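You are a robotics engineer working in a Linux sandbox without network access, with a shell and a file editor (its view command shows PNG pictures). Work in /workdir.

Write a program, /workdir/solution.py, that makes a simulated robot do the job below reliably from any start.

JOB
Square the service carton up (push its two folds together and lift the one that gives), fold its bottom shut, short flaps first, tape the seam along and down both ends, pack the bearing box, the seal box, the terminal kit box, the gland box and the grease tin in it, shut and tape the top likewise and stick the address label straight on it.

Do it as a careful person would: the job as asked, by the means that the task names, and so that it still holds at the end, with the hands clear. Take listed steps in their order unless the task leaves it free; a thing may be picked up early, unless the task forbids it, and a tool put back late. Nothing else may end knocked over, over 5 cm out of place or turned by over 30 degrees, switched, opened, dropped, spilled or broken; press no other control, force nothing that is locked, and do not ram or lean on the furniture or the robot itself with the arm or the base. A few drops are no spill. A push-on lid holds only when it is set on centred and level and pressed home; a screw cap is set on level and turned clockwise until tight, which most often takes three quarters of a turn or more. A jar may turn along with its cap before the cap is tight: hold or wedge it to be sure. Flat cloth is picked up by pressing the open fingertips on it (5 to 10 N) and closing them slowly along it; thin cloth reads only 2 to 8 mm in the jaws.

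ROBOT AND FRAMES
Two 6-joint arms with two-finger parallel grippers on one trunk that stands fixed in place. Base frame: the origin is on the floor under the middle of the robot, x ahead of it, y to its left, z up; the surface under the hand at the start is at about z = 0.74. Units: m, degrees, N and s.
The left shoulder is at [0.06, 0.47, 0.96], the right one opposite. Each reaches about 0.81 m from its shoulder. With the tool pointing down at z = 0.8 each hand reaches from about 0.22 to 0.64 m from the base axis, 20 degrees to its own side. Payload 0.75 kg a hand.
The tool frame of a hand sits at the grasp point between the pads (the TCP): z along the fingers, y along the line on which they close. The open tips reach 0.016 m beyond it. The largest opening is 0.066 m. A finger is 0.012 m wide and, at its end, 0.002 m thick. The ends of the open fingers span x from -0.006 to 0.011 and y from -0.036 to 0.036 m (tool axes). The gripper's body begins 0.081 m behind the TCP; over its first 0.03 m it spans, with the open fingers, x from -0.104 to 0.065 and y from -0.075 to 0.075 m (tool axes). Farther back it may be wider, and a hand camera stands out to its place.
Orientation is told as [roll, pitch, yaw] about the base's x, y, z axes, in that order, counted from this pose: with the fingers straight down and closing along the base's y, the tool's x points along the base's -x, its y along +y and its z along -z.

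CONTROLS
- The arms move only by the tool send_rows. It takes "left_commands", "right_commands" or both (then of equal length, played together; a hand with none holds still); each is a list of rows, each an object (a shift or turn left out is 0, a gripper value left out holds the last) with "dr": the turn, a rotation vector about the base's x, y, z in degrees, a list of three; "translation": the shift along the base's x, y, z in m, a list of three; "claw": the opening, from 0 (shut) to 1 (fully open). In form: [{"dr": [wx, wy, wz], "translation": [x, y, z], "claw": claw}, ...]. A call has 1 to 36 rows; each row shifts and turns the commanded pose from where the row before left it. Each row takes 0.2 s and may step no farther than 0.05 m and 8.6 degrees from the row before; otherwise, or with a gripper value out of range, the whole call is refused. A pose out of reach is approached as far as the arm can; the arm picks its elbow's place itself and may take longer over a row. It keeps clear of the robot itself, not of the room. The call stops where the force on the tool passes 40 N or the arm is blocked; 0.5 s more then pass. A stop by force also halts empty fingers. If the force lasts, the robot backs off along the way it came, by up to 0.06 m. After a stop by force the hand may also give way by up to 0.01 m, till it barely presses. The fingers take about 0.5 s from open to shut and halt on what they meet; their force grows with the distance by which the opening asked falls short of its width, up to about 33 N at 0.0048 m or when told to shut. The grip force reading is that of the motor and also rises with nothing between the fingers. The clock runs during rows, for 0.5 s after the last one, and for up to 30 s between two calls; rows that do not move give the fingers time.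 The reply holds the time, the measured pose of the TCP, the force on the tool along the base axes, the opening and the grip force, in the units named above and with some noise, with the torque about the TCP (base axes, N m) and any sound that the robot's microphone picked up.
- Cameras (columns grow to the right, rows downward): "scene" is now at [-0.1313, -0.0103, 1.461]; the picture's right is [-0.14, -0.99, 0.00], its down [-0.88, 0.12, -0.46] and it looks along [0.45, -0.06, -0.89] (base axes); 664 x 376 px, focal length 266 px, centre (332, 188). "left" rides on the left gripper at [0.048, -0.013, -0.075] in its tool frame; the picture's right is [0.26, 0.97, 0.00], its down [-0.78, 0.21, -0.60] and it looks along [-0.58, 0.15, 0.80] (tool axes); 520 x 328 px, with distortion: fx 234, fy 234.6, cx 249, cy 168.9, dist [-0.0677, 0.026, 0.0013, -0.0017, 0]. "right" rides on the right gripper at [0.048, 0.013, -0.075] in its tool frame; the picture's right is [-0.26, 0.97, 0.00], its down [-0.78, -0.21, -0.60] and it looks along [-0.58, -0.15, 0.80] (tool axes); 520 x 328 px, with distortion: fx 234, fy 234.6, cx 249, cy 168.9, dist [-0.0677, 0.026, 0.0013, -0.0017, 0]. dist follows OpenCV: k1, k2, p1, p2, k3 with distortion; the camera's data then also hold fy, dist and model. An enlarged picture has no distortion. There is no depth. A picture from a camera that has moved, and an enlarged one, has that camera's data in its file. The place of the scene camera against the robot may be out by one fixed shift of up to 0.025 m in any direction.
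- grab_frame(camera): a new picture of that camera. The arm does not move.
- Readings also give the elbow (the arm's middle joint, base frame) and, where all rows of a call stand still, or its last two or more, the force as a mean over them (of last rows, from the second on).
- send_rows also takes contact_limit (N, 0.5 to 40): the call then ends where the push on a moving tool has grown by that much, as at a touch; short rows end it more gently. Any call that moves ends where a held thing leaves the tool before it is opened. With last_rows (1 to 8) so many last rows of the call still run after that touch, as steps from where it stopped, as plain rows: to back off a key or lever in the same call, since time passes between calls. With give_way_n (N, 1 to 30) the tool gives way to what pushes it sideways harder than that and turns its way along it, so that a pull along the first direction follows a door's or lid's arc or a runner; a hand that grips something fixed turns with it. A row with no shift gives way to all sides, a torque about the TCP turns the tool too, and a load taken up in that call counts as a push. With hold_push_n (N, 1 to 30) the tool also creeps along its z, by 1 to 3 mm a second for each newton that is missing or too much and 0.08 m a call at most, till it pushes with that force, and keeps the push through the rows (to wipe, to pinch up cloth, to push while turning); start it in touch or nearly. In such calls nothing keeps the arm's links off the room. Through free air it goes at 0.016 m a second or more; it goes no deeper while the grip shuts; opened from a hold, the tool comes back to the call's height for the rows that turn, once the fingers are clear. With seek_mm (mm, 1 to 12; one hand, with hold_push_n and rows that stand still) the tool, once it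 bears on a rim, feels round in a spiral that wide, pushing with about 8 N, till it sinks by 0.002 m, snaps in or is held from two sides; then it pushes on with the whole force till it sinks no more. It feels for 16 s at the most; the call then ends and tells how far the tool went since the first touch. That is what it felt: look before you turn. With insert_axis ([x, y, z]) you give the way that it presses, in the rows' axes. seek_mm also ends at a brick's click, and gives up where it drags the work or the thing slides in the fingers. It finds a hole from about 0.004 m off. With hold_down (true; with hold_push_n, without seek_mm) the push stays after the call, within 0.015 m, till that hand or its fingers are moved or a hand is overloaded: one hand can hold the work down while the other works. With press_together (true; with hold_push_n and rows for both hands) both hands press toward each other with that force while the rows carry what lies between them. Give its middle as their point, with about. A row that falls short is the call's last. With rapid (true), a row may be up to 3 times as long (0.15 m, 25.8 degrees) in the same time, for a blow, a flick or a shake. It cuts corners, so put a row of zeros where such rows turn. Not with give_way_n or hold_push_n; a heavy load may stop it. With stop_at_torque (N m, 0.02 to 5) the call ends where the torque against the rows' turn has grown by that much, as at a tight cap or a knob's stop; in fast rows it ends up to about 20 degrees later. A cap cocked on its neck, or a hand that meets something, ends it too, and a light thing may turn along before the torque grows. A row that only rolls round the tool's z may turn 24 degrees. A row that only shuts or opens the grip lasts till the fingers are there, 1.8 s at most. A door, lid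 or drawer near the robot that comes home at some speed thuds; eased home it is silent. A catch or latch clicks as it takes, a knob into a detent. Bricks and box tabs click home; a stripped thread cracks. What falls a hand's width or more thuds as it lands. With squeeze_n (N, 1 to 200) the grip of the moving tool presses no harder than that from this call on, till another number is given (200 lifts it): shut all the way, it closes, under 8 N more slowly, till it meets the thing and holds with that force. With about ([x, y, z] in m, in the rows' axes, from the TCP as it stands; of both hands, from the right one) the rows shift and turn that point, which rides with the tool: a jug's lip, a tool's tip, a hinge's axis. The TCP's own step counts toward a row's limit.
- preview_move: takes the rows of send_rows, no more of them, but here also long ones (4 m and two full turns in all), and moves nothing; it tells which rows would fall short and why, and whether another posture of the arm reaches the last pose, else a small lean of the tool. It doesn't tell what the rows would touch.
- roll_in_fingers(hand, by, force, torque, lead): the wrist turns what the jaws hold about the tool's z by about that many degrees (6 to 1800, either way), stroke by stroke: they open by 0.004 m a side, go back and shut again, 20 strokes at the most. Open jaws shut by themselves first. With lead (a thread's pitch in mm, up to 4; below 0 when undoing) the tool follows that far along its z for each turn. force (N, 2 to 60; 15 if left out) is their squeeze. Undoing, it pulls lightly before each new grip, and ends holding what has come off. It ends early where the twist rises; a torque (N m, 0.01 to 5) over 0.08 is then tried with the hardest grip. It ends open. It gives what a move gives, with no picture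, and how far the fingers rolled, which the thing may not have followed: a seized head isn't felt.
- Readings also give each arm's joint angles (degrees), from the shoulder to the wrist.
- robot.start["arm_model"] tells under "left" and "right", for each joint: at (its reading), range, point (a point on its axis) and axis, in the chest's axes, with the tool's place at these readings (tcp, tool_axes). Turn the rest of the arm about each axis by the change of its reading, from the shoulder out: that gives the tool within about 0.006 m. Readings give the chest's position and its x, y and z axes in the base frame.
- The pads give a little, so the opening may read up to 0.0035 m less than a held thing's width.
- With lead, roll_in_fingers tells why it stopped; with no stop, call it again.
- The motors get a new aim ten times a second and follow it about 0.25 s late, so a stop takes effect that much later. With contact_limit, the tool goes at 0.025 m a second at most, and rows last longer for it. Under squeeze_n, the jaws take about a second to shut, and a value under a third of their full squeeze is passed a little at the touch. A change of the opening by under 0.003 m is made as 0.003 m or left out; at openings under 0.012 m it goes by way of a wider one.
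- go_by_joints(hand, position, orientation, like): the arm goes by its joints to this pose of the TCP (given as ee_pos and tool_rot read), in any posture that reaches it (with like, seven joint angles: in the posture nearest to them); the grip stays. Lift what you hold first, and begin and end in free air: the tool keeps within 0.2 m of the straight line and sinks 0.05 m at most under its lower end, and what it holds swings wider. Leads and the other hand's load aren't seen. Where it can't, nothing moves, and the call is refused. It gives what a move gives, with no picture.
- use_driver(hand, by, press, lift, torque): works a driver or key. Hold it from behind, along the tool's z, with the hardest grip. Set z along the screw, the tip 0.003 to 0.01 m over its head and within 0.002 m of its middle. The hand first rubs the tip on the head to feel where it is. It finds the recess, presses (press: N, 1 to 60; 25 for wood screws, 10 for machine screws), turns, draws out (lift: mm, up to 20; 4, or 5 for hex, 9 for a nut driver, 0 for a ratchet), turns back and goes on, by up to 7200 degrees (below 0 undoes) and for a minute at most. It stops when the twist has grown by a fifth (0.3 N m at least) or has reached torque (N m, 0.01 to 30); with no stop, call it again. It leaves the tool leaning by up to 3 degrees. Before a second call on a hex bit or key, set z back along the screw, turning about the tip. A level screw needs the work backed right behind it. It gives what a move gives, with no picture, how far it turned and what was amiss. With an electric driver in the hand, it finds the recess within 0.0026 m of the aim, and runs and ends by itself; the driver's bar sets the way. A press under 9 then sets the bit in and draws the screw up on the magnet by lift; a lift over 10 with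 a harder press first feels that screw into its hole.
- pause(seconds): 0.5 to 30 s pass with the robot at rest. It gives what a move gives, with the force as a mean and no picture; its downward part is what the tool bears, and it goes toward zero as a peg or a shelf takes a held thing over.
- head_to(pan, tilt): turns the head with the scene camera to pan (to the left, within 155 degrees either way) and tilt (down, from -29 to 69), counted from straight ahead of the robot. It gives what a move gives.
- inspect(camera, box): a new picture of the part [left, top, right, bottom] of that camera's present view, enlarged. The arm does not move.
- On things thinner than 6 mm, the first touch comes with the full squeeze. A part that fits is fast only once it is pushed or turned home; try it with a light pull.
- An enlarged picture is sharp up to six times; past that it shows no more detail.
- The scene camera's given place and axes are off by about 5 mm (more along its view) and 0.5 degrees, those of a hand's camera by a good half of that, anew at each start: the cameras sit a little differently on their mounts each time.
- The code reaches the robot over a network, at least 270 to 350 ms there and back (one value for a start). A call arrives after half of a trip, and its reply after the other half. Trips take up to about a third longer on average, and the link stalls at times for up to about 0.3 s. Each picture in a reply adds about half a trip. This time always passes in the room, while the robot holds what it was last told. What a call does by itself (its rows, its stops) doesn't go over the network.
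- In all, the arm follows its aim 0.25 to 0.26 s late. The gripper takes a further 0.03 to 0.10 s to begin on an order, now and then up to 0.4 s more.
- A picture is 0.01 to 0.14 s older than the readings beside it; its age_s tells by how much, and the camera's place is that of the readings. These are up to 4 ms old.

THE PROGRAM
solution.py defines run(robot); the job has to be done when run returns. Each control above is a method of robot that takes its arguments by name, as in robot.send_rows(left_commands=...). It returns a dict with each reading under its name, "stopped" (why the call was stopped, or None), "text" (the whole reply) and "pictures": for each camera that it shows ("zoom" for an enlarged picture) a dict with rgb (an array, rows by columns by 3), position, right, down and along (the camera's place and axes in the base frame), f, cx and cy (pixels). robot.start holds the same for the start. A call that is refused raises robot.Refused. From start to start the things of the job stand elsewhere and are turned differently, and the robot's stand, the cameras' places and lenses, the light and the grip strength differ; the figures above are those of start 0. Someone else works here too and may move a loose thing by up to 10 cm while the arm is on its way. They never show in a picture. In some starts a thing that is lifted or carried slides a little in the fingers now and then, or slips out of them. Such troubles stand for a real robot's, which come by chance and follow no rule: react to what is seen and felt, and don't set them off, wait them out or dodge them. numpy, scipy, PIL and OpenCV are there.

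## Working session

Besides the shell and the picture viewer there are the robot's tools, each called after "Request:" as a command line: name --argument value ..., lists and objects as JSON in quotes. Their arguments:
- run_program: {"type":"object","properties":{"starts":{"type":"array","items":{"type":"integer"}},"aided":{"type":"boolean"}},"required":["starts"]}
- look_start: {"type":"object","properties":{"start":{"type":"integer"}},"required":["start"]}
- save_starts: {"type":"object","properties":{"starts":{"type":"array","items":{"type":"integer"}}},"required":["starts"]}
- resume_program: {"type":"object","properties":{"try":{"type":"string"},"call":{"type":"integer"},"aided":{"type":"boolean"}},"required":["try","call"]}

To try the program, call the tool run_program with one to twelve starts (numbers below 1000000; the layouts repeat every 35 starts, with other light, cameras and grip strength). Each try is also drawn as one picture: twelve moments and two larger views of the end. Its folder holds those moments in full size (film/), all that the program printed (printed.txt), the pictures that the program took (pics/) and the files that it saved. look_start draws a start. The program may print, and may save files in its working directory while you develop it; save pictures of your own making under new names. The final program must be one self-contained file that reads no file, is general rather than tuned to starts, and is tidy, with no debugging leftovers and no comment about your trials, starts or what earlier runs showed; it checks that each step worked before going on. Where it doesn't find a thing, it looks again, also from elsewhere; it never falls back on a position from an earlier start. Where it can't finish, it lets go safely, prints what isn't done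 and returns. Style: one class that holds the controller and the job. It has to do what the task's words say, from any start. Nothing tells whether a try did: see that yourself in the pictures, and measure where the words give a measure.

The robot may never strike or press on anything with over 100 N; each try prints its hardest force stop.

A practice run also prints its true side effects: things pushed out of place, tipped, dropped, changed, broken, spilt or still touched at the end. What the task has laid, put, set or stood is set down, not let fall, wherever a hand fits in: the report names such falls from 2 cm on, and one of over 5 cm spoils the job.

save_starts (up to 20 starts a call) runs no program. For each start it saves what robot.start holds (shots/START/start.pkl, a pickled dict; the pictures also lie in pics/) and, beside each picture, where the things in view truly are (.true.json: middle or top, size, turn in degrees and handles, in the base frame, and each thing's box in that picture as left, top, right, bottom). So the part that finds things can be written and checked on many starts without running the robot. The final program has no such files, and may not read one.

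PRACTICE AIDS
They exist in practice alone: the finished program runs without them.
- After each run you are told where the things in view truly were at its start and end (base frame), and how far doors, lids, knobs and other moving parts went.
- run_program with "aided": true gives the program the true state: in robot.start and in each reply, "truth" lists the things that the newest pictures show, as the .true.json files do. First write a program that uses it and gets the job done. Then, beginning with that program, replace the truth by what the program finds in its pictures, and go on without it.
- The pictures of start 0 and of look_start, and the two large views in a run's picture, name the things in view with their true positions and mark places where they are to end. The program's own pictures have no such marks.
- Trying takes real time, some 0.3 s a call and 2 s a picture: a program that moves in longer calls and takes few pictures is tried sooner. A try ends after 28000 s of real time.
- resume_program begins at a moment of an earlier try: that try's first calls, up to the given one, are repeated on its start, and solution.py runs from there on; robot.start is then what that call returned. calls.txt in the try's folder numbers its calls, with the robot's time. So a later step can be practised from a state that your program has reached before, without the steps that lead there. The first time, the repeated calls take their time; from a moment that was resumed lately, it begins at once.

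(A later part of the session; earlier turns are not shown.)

View /workdir/dev/v.png

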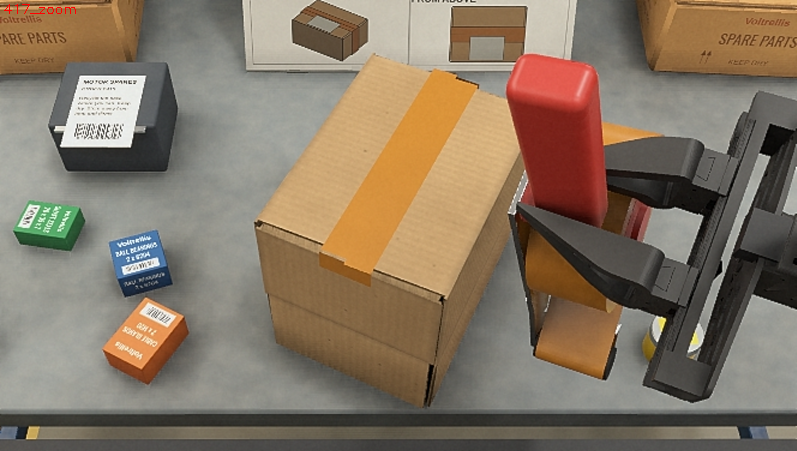

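```bash
cd /workdir && ls && wc -l src/*.py
```

```text
dev
pics
runs
shots
solution.py
src
start0
tools_truth.py
  312 src/00_head.py
  170 src/10_arms.py
  114 src/20_eyes.py
  278 src/30_erect.py
  121 src/40_tape.py
   14 src/90_run.py
 1009 total
```

```bash
cd /workdir && cat src/00_head.py
```

```text
"""Erects, packs, tapes and labels the service carton.

Lengths are in metres, angles in degrees. A pose is (position, rotation matrix) in the base frame; a waypoint
adds the wrench that the hand is to exert there. A place is (x, y, yaw) on the bench. A shape is a list of convex
parts, each given by its corners. The carton's axes are u (along the seam), w (across it) and up.
"""
from collections import namedtuple
from itertools import product

import cv2
import numpy as np
from scipy.ndimage import gaussian_filter1d
from scipy.spatial.transform import Rotation


def vec(*values):
    return np.array(values[0] if len(values) == 1 else values, float)


X, Y, Z = np.eye(3)
ZERO = np.zeros(3)
DOWN = np.diag([-1., 1., -1.])
LEFT, RIGHT = HANDS = ('left', 'right')
SIDE = {LEFT: 1, RIGHT: -1}
BENCH = 0.74

JOINT_LOW = vec(-175, -104, 2, -175, -105, -175)
JOINT_HIGH = vec(175, 70, 178, 175, 126, 175)
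STIFFNESS = vec(78, 180, 180, 50, 50, 10)           # N m per radian
UPPER_ARM, FOREARM, HAND_LENGTH = vec(.06, 0, .3), .3, .1998
EASY_REACH = .565                                   # farther from the shoulder the force reading is unusable
OPENING = .066
TIP = vec(0, 0, .016)
HULL = vec([(x, y * s, z) for s in (-1, 1) for x, y, z in (
    (0, .036, .016), (.022, .075, -.072), (-.022, .075, -.072), (.022, .075, -.1), (-.022, .075, -.1),
    (.065, .027, -.065), (.065, .027, -.092), (-.115, .022, -.1), (-.115, .022, -.145),
    (.04, .04, -.22), (-.04, .04, -.22))])
CAMERA_EYE = {hand: vec(.048, -.013 * SIDE[hand], -.075) for hand in HANDS}

# How far things may be from where they read. An arm's rows: six joints, its camera's shift and turn, its foot's.
ARM_DOUBT = vec([1, .6, .6], [3, 3, 3], [.003] * 3, [.35] * 3, [.004] * 3, [.4, .4, .01])
SCENE_DOUBT = vec([.015] * 3, [.6] * 3)

HALF_CARTON = vec(.122, .087, 0)                    # to the middle of the walls
FLAP = .086
RIM_ON_FLAPS, RIM_ON_BOTTOM = .187, .104            # height of the long flaps' creases
SITE = vec(.39, -.05, -25)                          # where both hands reach the carton best

WARM = vec(1, 0, -1)


def unit(v):
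    return v / np.linalg.norm(v, axis=-1, keepdims=True)


def cos_sin(angle):
    return np.cos(np.radians(angle)), np.sin(np.radians(angle))


def bearing(v):
    return np.degrees(np.arctan2(v[1], v[0]))


def wrap(angle, period=360):
    return (angle + period / 2) % period - period / 2


def spin(rotation_vector):
    return cv2.Rodrigues(np.radians(rotation_vector))[0]


def rotvec(matrix):
    return Rotation.from_matrix(matrix).as_rotvec(degrees=True)


def rz(angle):
    return spin(Z * angle)


def aim(heading, lean=0., roll=0.):
    """Fingers leaning from straight down toward a heading, then rolled about themselves."""
    return rz(heading) @ spin(-Y * lean) @ DOWN @ rz(roll)


def at(point, rotation, force=ZERO, offset=TIP):
    """The waypoint that has the tool's point `offset` at `point`, pushing there with `force`."""
    arm = rotation @ offset
    return point - arm, rotation, np.r_[force, np.cross(arm, force)]


def shifted(pose, by=ZERO, force=ZERO):
    return at(pose[0] + by, pose[1], force, ZERO)


def facing(hand, eye, target, roll=0.):
    """The waypoint that has the hand's camera at `eye` and shows the target clear of the fingers."""
    sight = unit(target - eye)
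    rotation = aim(bearing(sight), np.degrees(np.arccos(-sight[2])), roll) @ spin(vec(6 * SIDE[hand], 23, 0))
    return at(eye, rotation, offset=CAMERA_EYE[hand])


def blend(a, b, share):
    return (a[0] + (b[0] - a[0]) * share, spin(rotvec(b[1] @ a[1].T) * share) @ a[1],
            *(x + (y - x) * share for x, y in zip(a[2:], b[2:])))


def steps_between(a, b, shift, turn):
    return int(np.ceil(max(np.linalg.norm(b[0] - a[0]) / shift, np.linalg.norm(rotvec(b[1] @ a[1].T)) / turn) - 1e-6))


def lowest(pose):
    return pose[0][2] + (HULL @ pose[1][2]).min()


def shoulder(hand):
    return vec(.06, .47 * SIDE[hand], .96)


def stretch(hand, pose):
    """The wrist's distance from the shoulder."""
    return np.linalg.norm(pose[0] - pose[1][:, 2] * HAND_LENGTH - shoulder(hand))


def forward(hand, joints):
    """The tool's pose, and each joint's axis and pivot."""
    twist = -SIDE[hand] * Z
    point, rotation, hinges = shoulder(hand), np.eye(3), []
    for angle, axis, link in zip(joints, (twist, Y, Y, twist, Y, twist),
                                 (ZERO, UPPER_ARM, Z * FOREARM, ZERO, ZERO, Z * HAND_LENGTH)):
        hinges.append((rotation @ axis, point))
        rotation = rotation @ spin(axis * angle)
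        point = point + rotation @ link
    return point, rotation, hinges


def jacobian(hand, joints):
    point, _, hinges = forward(hand, joints)
    axes, pivots = map(np.array, zip(*hinges))
    return np.c_[np.cross(axes, point - pivots), axes].T


def inverse(hand, pose, wrist_bend=1):
    """Joint angles with the elbow up and the wrist bent forward (1) or back (-1); NaN out of reach."""
    wrist = pose[0] - pose[1][:, 2] * HAND_LENGTH - shoulder(hand)
    upper, crank = np.linalg.norm(UPPER_ARM), np.arctan2(UPPER_ARM[0], UPPER_ARM[2])
    cosine = (wrist @ wrist - upper ** 2 - FOREARM ** 2) / (2 * upper * FOREARM)
    if abs(cosine) > 1:
        return np.full(6, np.nan)
    bend = np.arccos(cosine)
    lift = np.degrees(np.arctan2(np.hypot(*wrist[:2]), wrist[2]) - crank
                      - np.arctan2(FOREARM * np.sin(bend), upper + FOREARM * cosine))
    waist, elbow = bearing(wrist), np.degrees(bend + crank)
    rest = (rz(waist) @ spin(Y * (lift + elbow))).T @ pose[1]
    sign = -SIDE[hand]
    return vec(sign * waist, lift, elbow, sign * bearing(rest[:, 2] * wrist_bend),
               wrist_bend * np.degrees(np.arccos(np.clip(rest[2, 2], -1, 1))), sign * bearing(rest[2, :2] * (-1, 1) * wrist_bend))


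def block(xs, ys, zs):
    return vec(list(product(xs, ys, zs)))


def drum(x, y, radius, zs):
    return vec([(x + radius * c, y + radius * s, z) for c, s in zip(*cos_sin(np.arange(0, 360, 15))) for z in zs])


def spot(place, height=0.):
    return vec(place[0], place[1], BENCH + height)


def placed(shape, place):
    rotation = rz(place[2])
    return [spot(place) + part @ rotation.T for part in shape]


def flat_carton():
    """The upper faces of the folded carton, about the middle of the wall that it lies on."""
    left = [block((-.1178, .046), (-.1356, .1356), [0]), block((-.1215, .05), (-.05, .05), [0])]
    right = [block((.054, .2878), (-.137, .137), [.0117]), block((.05, .2915), (-.052, .052), [.0117])]
    return [part + np.outer(.006 + .019 * part[:, 0], Z) for part in left] + right


def lying_carton(slant):
    part = block((-.124, .124), (-.136, .136), (0, .177))
    return [part + np.outer(part[:, 2] * np.radians(slant), X)]


def standing_carton(rim, flaps):
    """The carton with its upper flaps (at -u, +u, -w, +w) folded in by these angles from upright."""
    shape = [block((-.124, .124), (-.089, .089), (0, rim - .002))]
    for wall, angle in zip((-X, X, -Y, Y), flaps):
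        half = np.where(wall, .002, HALF_CARTON - .005)
        flap = block((-half[0], half[0]), (-half[1], half[1]), (0, FLAP))
        shape.append(flap @ spin(np.cross(wall, Z) * angle).T + crease(wall, rim))
    return shape


def crease(wall, rim):
    return wall * HALF_CARTON + Z * (rim - .004 * abs(wall[0]))


def project(view, points):
    local = (points - view['eye']) @ view['axes']
    return view['centre'] + view['focal'] * local[..., :2] / np.maximum(local[..., 2:], .02)


def sample(image, pixels):
    """The image's values at these pixels; NaN outside it."""
    grid = pixels.astype('f4').reshape(len(pixels), -1, 2)
    values = cv2.remap(image, grid[..., 0], grid[..., 1], cv2.INTER_LINEAR, borderValue=(np.nan,) * 3)
    return values.reshape(pixels.shape[:-1] + image.shape[2:])


def silhouette(pixels, shape, size):
    """The mask of a shape whose corners show at these pixels, and the rim of each part as corner indices."""
    mask, rims, first = np.zeros(size, 'f4'), [], 0
    for part in shape:
        rims.append(first + cv2.convexHull(pixels[first:first + len(part)].astype('f4'), returnPoints=False)[:, 0])
        cv2.fillConvexPoly(mask, (pixels[rims[-1]] * 16).round().astype('i4'), 1, shift=4)
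        first += len(part)
    return mask, rims


def edge_marks(view, shape, tint, reach):
    """Looks across the shape's outline, `reach` pixels to each side, for where the tint ends.

    Gives each outline point as weights of the corners, its outward normal and the edge found (NaN for none).
    """
    corners = np.concatenate(shape)
    pixels, each = project(view, corners), np.eye(len(corners))
    mask, rims = silhouette(pixels, shape, view['rgb'].shape[:2])
    weights, tangents = [], []
    for a, b in ((a, b) for rim in rims for a, b in zip(rim, np.roll(rim, -1))):
        count = min(int(np.linalg.norm(pixels[b] - pixels[a]) / 8 + .5), 40)
        weights += [each[a] + (each[b] - each[a]) * (i + .5) / count for i in range(count)]
        tangents += [pixels[b] - pixels[a]] * count
    weights, tangents = vec(weights), unit(vec(tangents))
    points, normals = project(view, weights @ corners), tangents[:, ::-1] * (1, -1)
    outer = sample(mask, points[:, None] + normals[:, None] * vec(2.5, 5, 8)[:, None]).max(1) < .5
    weights, tangents, points, normals = (x[outer] for x in (weights, tangents, points, normals))
    if not outer.any():
        return weights, normals, points
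    offsets = np.arange(-reach - 4, reach + 4.01, .5)
    colours = sample(view['rgb'], points[:, None, None] + offsets[:, None, None] * normals[:, None, None]
                     + np.arange(-2, 3)[:, None] * tangents[:, None, None]).mean(2)
    fall = np.nan_to_num(-2 * gaussian_filter1d(colours @ tint, 2, axis=1, order=1))
    light = colours.max(2)
    fall[~(np.roll(light, -7, 1) > .35 * np.roll(light, 7, 1)) & (tint.sum() == 0)] = 0     # hidden by an arm
    fall[:, :8] = fall[:, -8:] = 0
    best = np.clip(fall.argmax(1), 1, len(offsets) - 2)
    before, peak, after = (fall[np.arange(len(best)), best + i] for i in (-1, 0, 1))
    found = offsets[best] + .25 * (before - after) / np.minimum(before - 2 * peak + after, -1e-6)
    found[(peak < 4) | (before <= 0) | (after <= 0)] = np.nan
    return weights, normals, points + found[:, None] * normals


def confirmed(view, shape, tint):
    """The share of the shape's outline that lies on an edge of the picture."""
    weights, _, edges = edge_marks(view, shape, tint, 4)
    return np.sum(np.linalg.norm(project(view, weights @ np.concatenate(shape)) - edges, axis=1) < 1.5) / max(len(edges), 1)


def fit_outline(model, guess, doubt, tint, reach):
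    """Tunes the values of `model` (values -> shape, views) until the shape's outline lies on the pictures' edges."""
    def misses(change):
        shape, views = model(guess + change * doubt)
        corners = np.concatenate(shape)
        return np.concatenate([((project(view, weights @ corners) - edges) * normals).sum(1)
                               for view, (weights, normals, edges) in zip(views, marks)])

    change = np.zeros(len(guess))
    for pixels in np.r_[np.geomspace(reach, 4, 5).round(), 4]:
        shape, views = model(guess + change * doubt)
        marks = [edge_marks(view, shape, tint, pixels) for view in views]
        for scale in pixels / vec(3, 5, 7):
            miss = misses(change)
            slopes = np.nan_to_num([misses(change + step) - miss for step in np.eye(len(guess)) * .01]) / .01
            weighted = slopes * np.nan_to_num(.25 / (scale ** 2 + miss ** 2))
            change -= np.linalg.solve(weighted @ slopes.T + np.eye(len(guess)), weighted @ np.nan_to_num(miss) + change)
    return guess + change * doubt


def tan(colours):
    """How much like card these colours are, from 0 to 1."""
    red, green, blue = np.moveaxis(colours, -1, 0)
    return np.clip((red - blue) / (red + 1e-3) * 8 - .6, 0, 1) * (green > .68 * red) * (blue > .3 * red) * (red > .6)


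def hued(hue, spread, saturation):
    def likeness(colours):
        hues, saturations, _ = cv2.split(cv2.cvtColor(colours.astype('f4'), cv2.COLOR_RGB2HSV))
        return (np.abs(wrap(hues - hue)) < spread) * np.clip((saturations - saturation) * 8, 0, 1)
    return likeness


# `outline` is told from the bench by `tint`; `patch` is the part that has the thing's own colour.
Thing = namedtuple('Thing', 'name outline tint patch likeness yaws')

# The tape gun as it lies, about its roller: x from the handle to the roller, y toward the roll.
HANDLE = block((-.294, -.165), (.022, .0425), (.016, .043))
GUN = Thing('tape gun', [drum(-.105, .06, .054, (.005, .054)), HANDLE], WARM,
            [drum(-.105, .06, .037, [.055]), HANDLE], hued(0, 13, .3), range(-60, 61, 4))
ROLLER, GUN_GRIP, GUN_HEEL = vec(0, 0, .029), vec(-.187, .032, .019), vec(.008, -.007, 0)
ROLLER_RADIUS = .012


def gun_rotation(yaw, pitch, roll=90):
    return rz(yaw) @ spin(Y * pitch) @ spin(X * roll)


class Trouble(Exception):
    """A step has not worked."""
```

```bash
cd /workdir && cat src/10_arms.py src/20_eyes.py
```

```text
class Packer:
    def __init__(self, robot):
        self.robot = robot
        self.reading = dict(robot.start)
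        self.error = {LEFT: ARM_DOUBT * 0, RIGHT: ARM_DOUBT * 0, 'scene': SCENE_DOUBT * 0}
        self.goal = {hand: shifted(self.read_pose(hand)) for hand in HANDS}
        self.command = {hand: self.read_pose(hand) for hand in HANDS}
        self.last_way = {hand: np.zeros(6) for hand in HANDS}
        self.trim = {hand: np.zeros(6) for hand in HANDS}
        self.load = {hand: (0, ZERO) for hand in HANDS}
        self.bend = {hand: 1 for hand in HANDS}
        self.heard = ''
        self.overview = None
        self.carton, self.rim, self.slant, self.site = None, RIM_ON_FLAPS, 0, SITE
        self.gun_place, self.gun_in_hand = None, None

    # ---- The arms: soft joints with friction, which read a few degrees wrong ----

    def call(self, control, **arguments):
        try:
            reply = getattr(self.robot, control)(**arguments)
        except self.robot.Refused as refusal:
            raise Trouble(f'{control} was refused: {refusal}')
        self.reading.update(reply)
        self.heard += reply.get('heard') or ''
        return reply

    def read_pose(self, hand):
        angles = self.reading[hand + '_tool_rot']
        return vec(self.reading[hand + '_ee_pos']), Rotation.from_euler('xyz', angles, degrees=True).as_matrix() @ DOWN

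    def opening(self, hand):
        return self.reading[hand + '_opening']

    def true_pose(self, hand, joints):
        error = self.error[hand]
        point, rotation, _ = forward(hand, joints + error[:2].ravel())
        tilt = spin(error[5])
        return shoulder(hand) + error[4] + tilt @ (point - shoulder(hand)), tilt @ rotation

    def pose(self, hand):
        return self.true_pose(hand, inverse(hand, self.read_pose(hand), self.bend[hand]))

    def joints(self, hand, pose):
        """What the joints read when the tool truly has this pose."""
        error = self.error[hand]
        back = spin(-error[5])
        pose = shoulder(hand) + back @ (pose[0] - shoulder(hand) - error[4]), back @ pose[1]
        return inverse(hand, pose, self.bend[hand]) - error[:2].ravel()

    def reachable(self, hand, pose, margin=8):
        joints = self.joints(hand, pose)
        play = np.r_[joints - JOINT_LOW, JOINT_HIGH - joints, joints[4] * self.bend[hand] - 1]
        return stretch(hand, pose) < EASY_REACH and play.min() > margin

    def lead(self, hand, waypoint, way):
        """The command that holds a waypoint against the arm's sag, its friction, its load and the push asked."""
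        joints = self.joints(hand, waypoint)
        if not np.all((JOINT_LOW < joints) & (joints < JOINT_HIGH)):
            raise Trouble(f'the {hand} arm cannot reach {waypoint[0].round(3)}')
        rates = jacobian(hand, joints)
        lever = rates[2]
        sag = vec(0, -.15 - 2.2 * lever[1], .45, -2.6 * lever[3], -1.2 * lever[4], 0)
        friction = vec(.15, .1 + 1.15 * abs(lever[1]), .32, .18, .22, .1)
        weight, centre = self.load[hand]
        wrench = waypoint[2] + at(ZERO, waypoint[1], Z * weight, centre)[2]
        return forward(hand, joints - sag + friction * way + np.degrees(wrench @ rates / STIFFNESS) + self.trim[hand])[:2]

    def move(self, left=None, right=None, speed=.15, turning=35, rows=1, rest=1, claw=None, sliding=1., **options):
        """Takes each hand through its waypoint or list of waypoints, in step with the other."""
        routes = {hand: route if isinstance(route, list) else [route]
                  for hand, route in zip(HANDS, (left, right)) if route is not None}
        ticks = [{hand: (self.goal[hand], self.last_way[hand], self.command[hand]) for hand in routes}]
        for leg in range(max(map(len, routes.values()))):
            ends = {hand: (ticks[-1][hand][0], route[min(leg, len(route) - 1)]) for hand, route in routes.items()}
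            count = max(rows, *(steps_between(*pair, speed * .2, turning * .2) for pair in ends.values()))
            for share in np.arange(1, count + 1) / count:
                before, after = ticks[-1], {}
                for hand, pair in ends.items():
                    waypoint = blend(*pair, share)
                    turned = self.joints(hand, waypoint) - self.joints(hand, before[hand][0])
                    way = np.clip(before[hand][1] + turned / .04, -1, 1)
                    after[hand] = waypoint, way, self.lead(hand, waypoint, way * sliding)
                parts = max(1, *(steps_between(before[hand][2], after[hand][2], .049, 8.5) for hand in routes))
                ticks += [{hand: (*after[hand][:2], blend(before[hand][2], after[hand][2], (i + 1) / parts))
                           for hand in routes} for i in range(parts)]
        ticks += ticks[-1:] * rest
        claws = claw if isinstance(claw, dict) else dict.fromkeys(routes, claw)
        for first in range(0, len(ticks) - 1, 36):
            self.send(ticks[first:first + 37], claws, options)

    def send(self, ticks, claws, options):
        commands = {}
        for hand in ticks[0]:
            poses = [tick[hand][2] for tick in ticks]
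            rows = [{'translation': (b[0] - a[0]).tolist(), 'dr': rotvec(b[1] @ a[1].T).tolist()}
                    for a, b in zip(poses, poses[1:])]
            if claws.get(hand) is not None:
                rows[0]['claw'] = float(claws[hand])
            commands[hand + '_commands'] = rows
        reply = self.call('send_rows', **commands, **options)
        for hand, state in ticks[-1].items():
            self.goal[hand], self.last_way[hand], self.command[hand] = state
        if reply['stopped'] or 'out of reach' in reply['text']:
            for hand in ticks[0]:
                self.goal[hand], self.command[hand] = shifted(self.pose(hand)), self.read_pose(hand)
                self.trim[hand] = np.zeros(6)
            raise Trouble(f'a move was cut short ({reply["stopped"] or "out of reach"})')

    def shift(self, left=None, right=None, **options):
        self.move(*(by if by is None else shifted(self.goal[hand], by) for hand, by in zip(HANDS, (left, right))), **options)

    def grip(self, claw, *hands, **options):
        self.move(**{hand: self.goal[hand] for hand in hands}, claw=claw, rest=4, **options)

    def travel(self, left=None, right=None, **options):
        """Goes through free air by the joints, sinking no lower than at either end."""
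        routes = {}
        ends = {hand: end for hand, end in zip(HANDS, (left, right)) if end is not None}
        spans = {hand: (self.joints(hand, self.goal[hand]), self.joints(hand, end)) for hand, end in ends.items()}
        widest = np.max([np.abs(last - first) for first, last in spans.values()])
        if np.isnan(widest):
            raise Trouble('a pose is out of reach')
        for hand, (first, last) in spans.items():
            floor = min(lowest(self.goal[hand]), lowest(ends[hand]))
            poses = [self.true_pose(hand, joints) for joints in np.linspace(first, last, int(widest / 7) + 2)[1:]]
            routes[hand] = [shifted(pose, Z * max(0, floor - lowest(pose))) for pose in poses]
            self.trim[hand] = np.zeros(6)
        self.move(**routes, speed=.22, turning=40, **options)

    def restart_arm(self, hand, pose):
        """Brings an arm, whatever its posture and last command, to a pose in free air."""
        self.trim[hand], self.last_way[hand] = np.zeros(6), np.zeros(6)
        command = self.lead(hand, pose, 0)
        self.call('go_by_joints', hand=hand, position=command[0].tolist(), like=np.insert(self.joints(hand, pose), 2, 0).tolist(),
                  orientation=Rotation.from_matrix(command[1] @ DOWN).as_euler('xyz', degrees=True).tolist())
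        self.goal[hand], self.command[hand] = pose, command

    def lag(self, hand):
        return self.goal[hand][0] - self.pose(hand)[0]

    def settle(self, *hands, rounds=2, along=(X, Y, Z)):
        """Trims away what is left between the hands and their goals, along some of the carton's axes."""
        axes = vec(along) @ rz(self.carton[2]).T
        for _ in range(rounds):
            lags = {hand: axes @ self.lag(hand) @ axes for hand in hands}
            lags = {hand: np.clip(lag, -.008, .008) for hand, lag in lags.items() if np.linalg.norm(lag) > .001}
            if not lags:
                return
            for hand, lag in lags.items():
                rates = jacobian(hand, self.joints(hand, self.goal[hand]))
                turn = np.r_[np.degrees(np.linalg.solve(rates[:3, :3], lag)), ZERO]
                turn[np.abs(turn) < .04] = 0
                self.trim[hand] = self.trim[hand] + turn * np.where(self.last_way[hand] * turn < 0, .5, 1)
                self.last_way[hand] = np.where(turn, np.sign(turn), self.last_way[hand])
            self.move(**{hand: self.goal[hand] for hand in lags})

    def feel(self, *hands, way=-Z, step=.004, most=.04, lag=.0035):
        """Steps the hands along a direction until each is held up, and leaves them just touching."""
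        touches = {}
        for _ in range(round(most / step)):
            self.shift(**{hand: way * step for hand in hands if hand not in touches}, speed=.03)
            for hand in hands:
                if hand not in touches and self.lag(hand) @ way > lag:
                    touches[hand] = shifted(self.goal[hand], -way * (self.lag(hand) @ way))
            if len(touches) == len(hands):
                return self.move(**touches, sliding=0)
        raise Trouble('nothing was felt where something should be')

    # ---- The cameras ----

    def snap(self, camera, box=None):
        """A picture without distortion, with the camera's pose as it reads."""
        reply = self.call('inspect', camera=camera, box=box) if box else self.call('grab_frame', camera=camera)
        picture, = reply['pictures'].values()
        view = dict(camera=camera, rgb=picture['rgb'].astype('f4'), eye=vec(picture['position']),
                    axes=np.c_[picture['right'], picture['down'], picture['along']],
                    focal=vec(picture['f'], picture.get('fy', picture['f'])), centre=vec(picture['cx'], picture['cy']))
        if picture.get('dist') is not None:
            lens = np.r_[np.c_[np.diag(view['focal']), view['centre']], [Z]]
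            maps = cv2.initUndistortRectifyMap(lens, vec(picture['dist']), None, lens, view['rgb'].shape[1::-1], cv2.CV_32F)
            view['rgb'] = sample(view['rgb'], np.dstack(maps))
        if camera in HANDS:
            point, rotation = self.read_pose(camera)
            view.update(joints=inverse(camera, (point, rotation), self.bend[camera]),
                        eye=(view['eye'] - point) @ rotation, axes=rotation.T @ view['axes'])
        return view

    def corrected(self, view):
        camera = view['camera']
        point, rotation = self.true_pose(camera, view['joints']) if camera in HANDS else (ZERO, np.eye(3))
        shift, turn = self.error[camera][2:4] if camera in HANDS else self.error[camera]
        return dict(view, eye=point + rotation @ (view['eye'] + shift), axes=rotation @ spin(turn) @ view['axes'])

    def look(self, camera):
        return self.corrected(self.snap(camera))

    def zoom_box(self, point, radius):
        """The part of the scene camera's view that holds a ball of this radius."""
        view = self.corrected(self.overview)
        size = vec(view['rgb'].shape[1::-1])
        half = size * np.clip(radius * view['focal'][1] / np.linalg.norm(point - view['eye']) / size[1], 1 / 12, .5)
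        middle = np.clip(project(view, point), half, size - half)
        return np.r_[middle - half, middle + half].round().astype(int).tolist()

    def zoom(self, point, radius):
        return self.corrected(self.snap('scene', self.zoom_box(point, radius)))

    def search(self, view, shape, likeness, around, half_size, yaws, cell=.003):
        """The place near `around` at which a shape best covers the pixels of its colour, and how well (up to 1)."""
        height = max(part[:, 2].max() for part in shape)
        xs, ys = (middle + np.arange(-half, half, cell) for middle, half in zip(around, half_size))
        ground = np.dstack([*np.meshgrid(xs, ys, indexing='ij'), np.full((len(xs), len(ys)), BENCH + height)])
        score = np.nan_to_num(likeness(self.balanced(view, sample(view['rgb'], project(view, ground))))).astype('f4')
        half, best = int(max(np.abs(part).max() for part in shape) * 1.3 / cell) + 12, (-1, None)
        for yaw in yaws:
            rays = np.concatenate(placed(shape, (*around[:2], yaw))) - view['eye']
            hits = view['eye'] + rays * (BENCH + height - view['eye'][2]) / rays[:, 2:]
            inside = silhouette((hits[:, :2] - around[:2])[:, ::-1] / cell + half, shape, (2 * half + 1,) * 2)[0]
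            border = cv2.dilate(inside, np.ones((7, 7))) - inside
            match = cv2.filter2D(score, -1, inside / inside.sum() - border / border.sum(), borderType=cv2.BORDER_CONSTANT)
            i, j = np.unravel_index(match.argmax(), match.shape)
            best = max(best, (match[i, j], (xs[i], ys[j], yaw)))
        return vec(best[1]), best[0]

    def balanced(self, view, colours):
        """Colours as multiples of the bench's."""
        bench = sample(view['rgb'], project(view, block(np.arange(.32, .62, .01), np.arange(-.6, .6, .01), [BENCH])))
        return colours / np.nanmedian(bench, 0)

    def locate(self, shape, guess, views, tint=WARM, reach=20, doubt=(.02, .02, 5)):
        place = fit_outline(lambda values: (placed(shape, values), views), vec(guess), vec(doubt), tint, reach)
        return place, max(confirmed(view, placed(shape, place), tint) for view in views)

    def find(self, thing):
        """A thing's place, from the scene camera; None if it is not seen."""
        place, match = self.search(self.look('scene'), thing.patch, thing.likeness, vec(.47, 0), (.33, .7), thing.yaws)
        view = self.zoom(placed([np.concatenate(thing.outline)], place)[0].mean(0), .17)
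        place, share = self.locate(thing.outline, place, [view], thing.tint)
        self.drawn(thing.name, [view], placed(thing.outline, place), place, match, share)  #dev
        return place if match > .3 and share > .4 else None

    def reach_over(self, hand, thing, waypoint):
        """Brings a hand to `waypoint(place)` over a thing and gives its place, as seen from there."""
        for _ in range(5):
            place = self.find(thing)
            if place is not None:
                self.travel(**{hand: waypoint(place)}, rest=3)
                view = self.look(hand)
                seen, share = self.locate(thing.outline, place, [view], thing.tint, doubt=(.008, .008, 4))
                self.drawn(thing.name, [view], placed(thing.outline, seen), seen, share)  #dev
                if share > .45:
                    return seen
            self.park(hand)
        raise Trouble(f'the {thing.name} is not found')

    def calibration_poses(self, hand, target, count=9):
        """Poses that show the target, with the joints set as differently as may be."""
        poses = [facing(hand, vec(x, target[1] + y * SIDE[hand], z), target, roll)
                 for x, y, z, roll in product((.24, .33, .42, .51), (-.1, .02, .14, .26), (1, 1.1, 1.18), range(0, 360, 45))]
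        poses = [pose for pose in poses if self.reachable(hand, pose, 14) and lowest(pose) > .92
                 and (pose[0] + HULL @ pose[1].T)[:, 0].max() < .6 and np.linalg.norm(pose[0] - target) > .22]
        joints = vec([self.joints(hand, pose) for pose in poses])
        apart = np.linalg.norm((joints[:, None] - joints) * (2, 2, 2, 1, 1.5, .7), axis=2)
        chosen = [np.argmin(np.abs(joints - self.joints(hand, self.goal[hand])).sum(1))]
        while len(chosen) < count:
            chosen.append(apart[chosen].min(0).argmax())
        for i in range(1, count):
            chosen[i:] = sorted(chosen[i:], key=lambda other: apart[chosen[i - 1], other])
        return [poses[i] for i in chosen]

    def fit_errors(self, place, views):
        """Finds the arms' and cameras' errors from pictures of the flat carton."""
        def model(values):
            rows = values.reshape(-1, 3)
            self.error = {LEFT: rows[1:7], RIGHT: rows[7:13], 'scene': rows[13:]}
            return placed(flat_carton(), rows[0]), [self.corrected(view) for view in views]

        guess = np.r_[[place], self.error[LEFT], self.error[RIGHT], self.error['scene']].ravel()
        values = fit_outline(model, guess, np.r_[[(.03, .03, 3)], ARM_DOUBT, ARM_DOUBT, SCENE_DOUBT].ravel(), WARM, 45)
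        shape, views = model(values)
        return values[:3], [confirmed(view, shape, WARM) for view in views]
```

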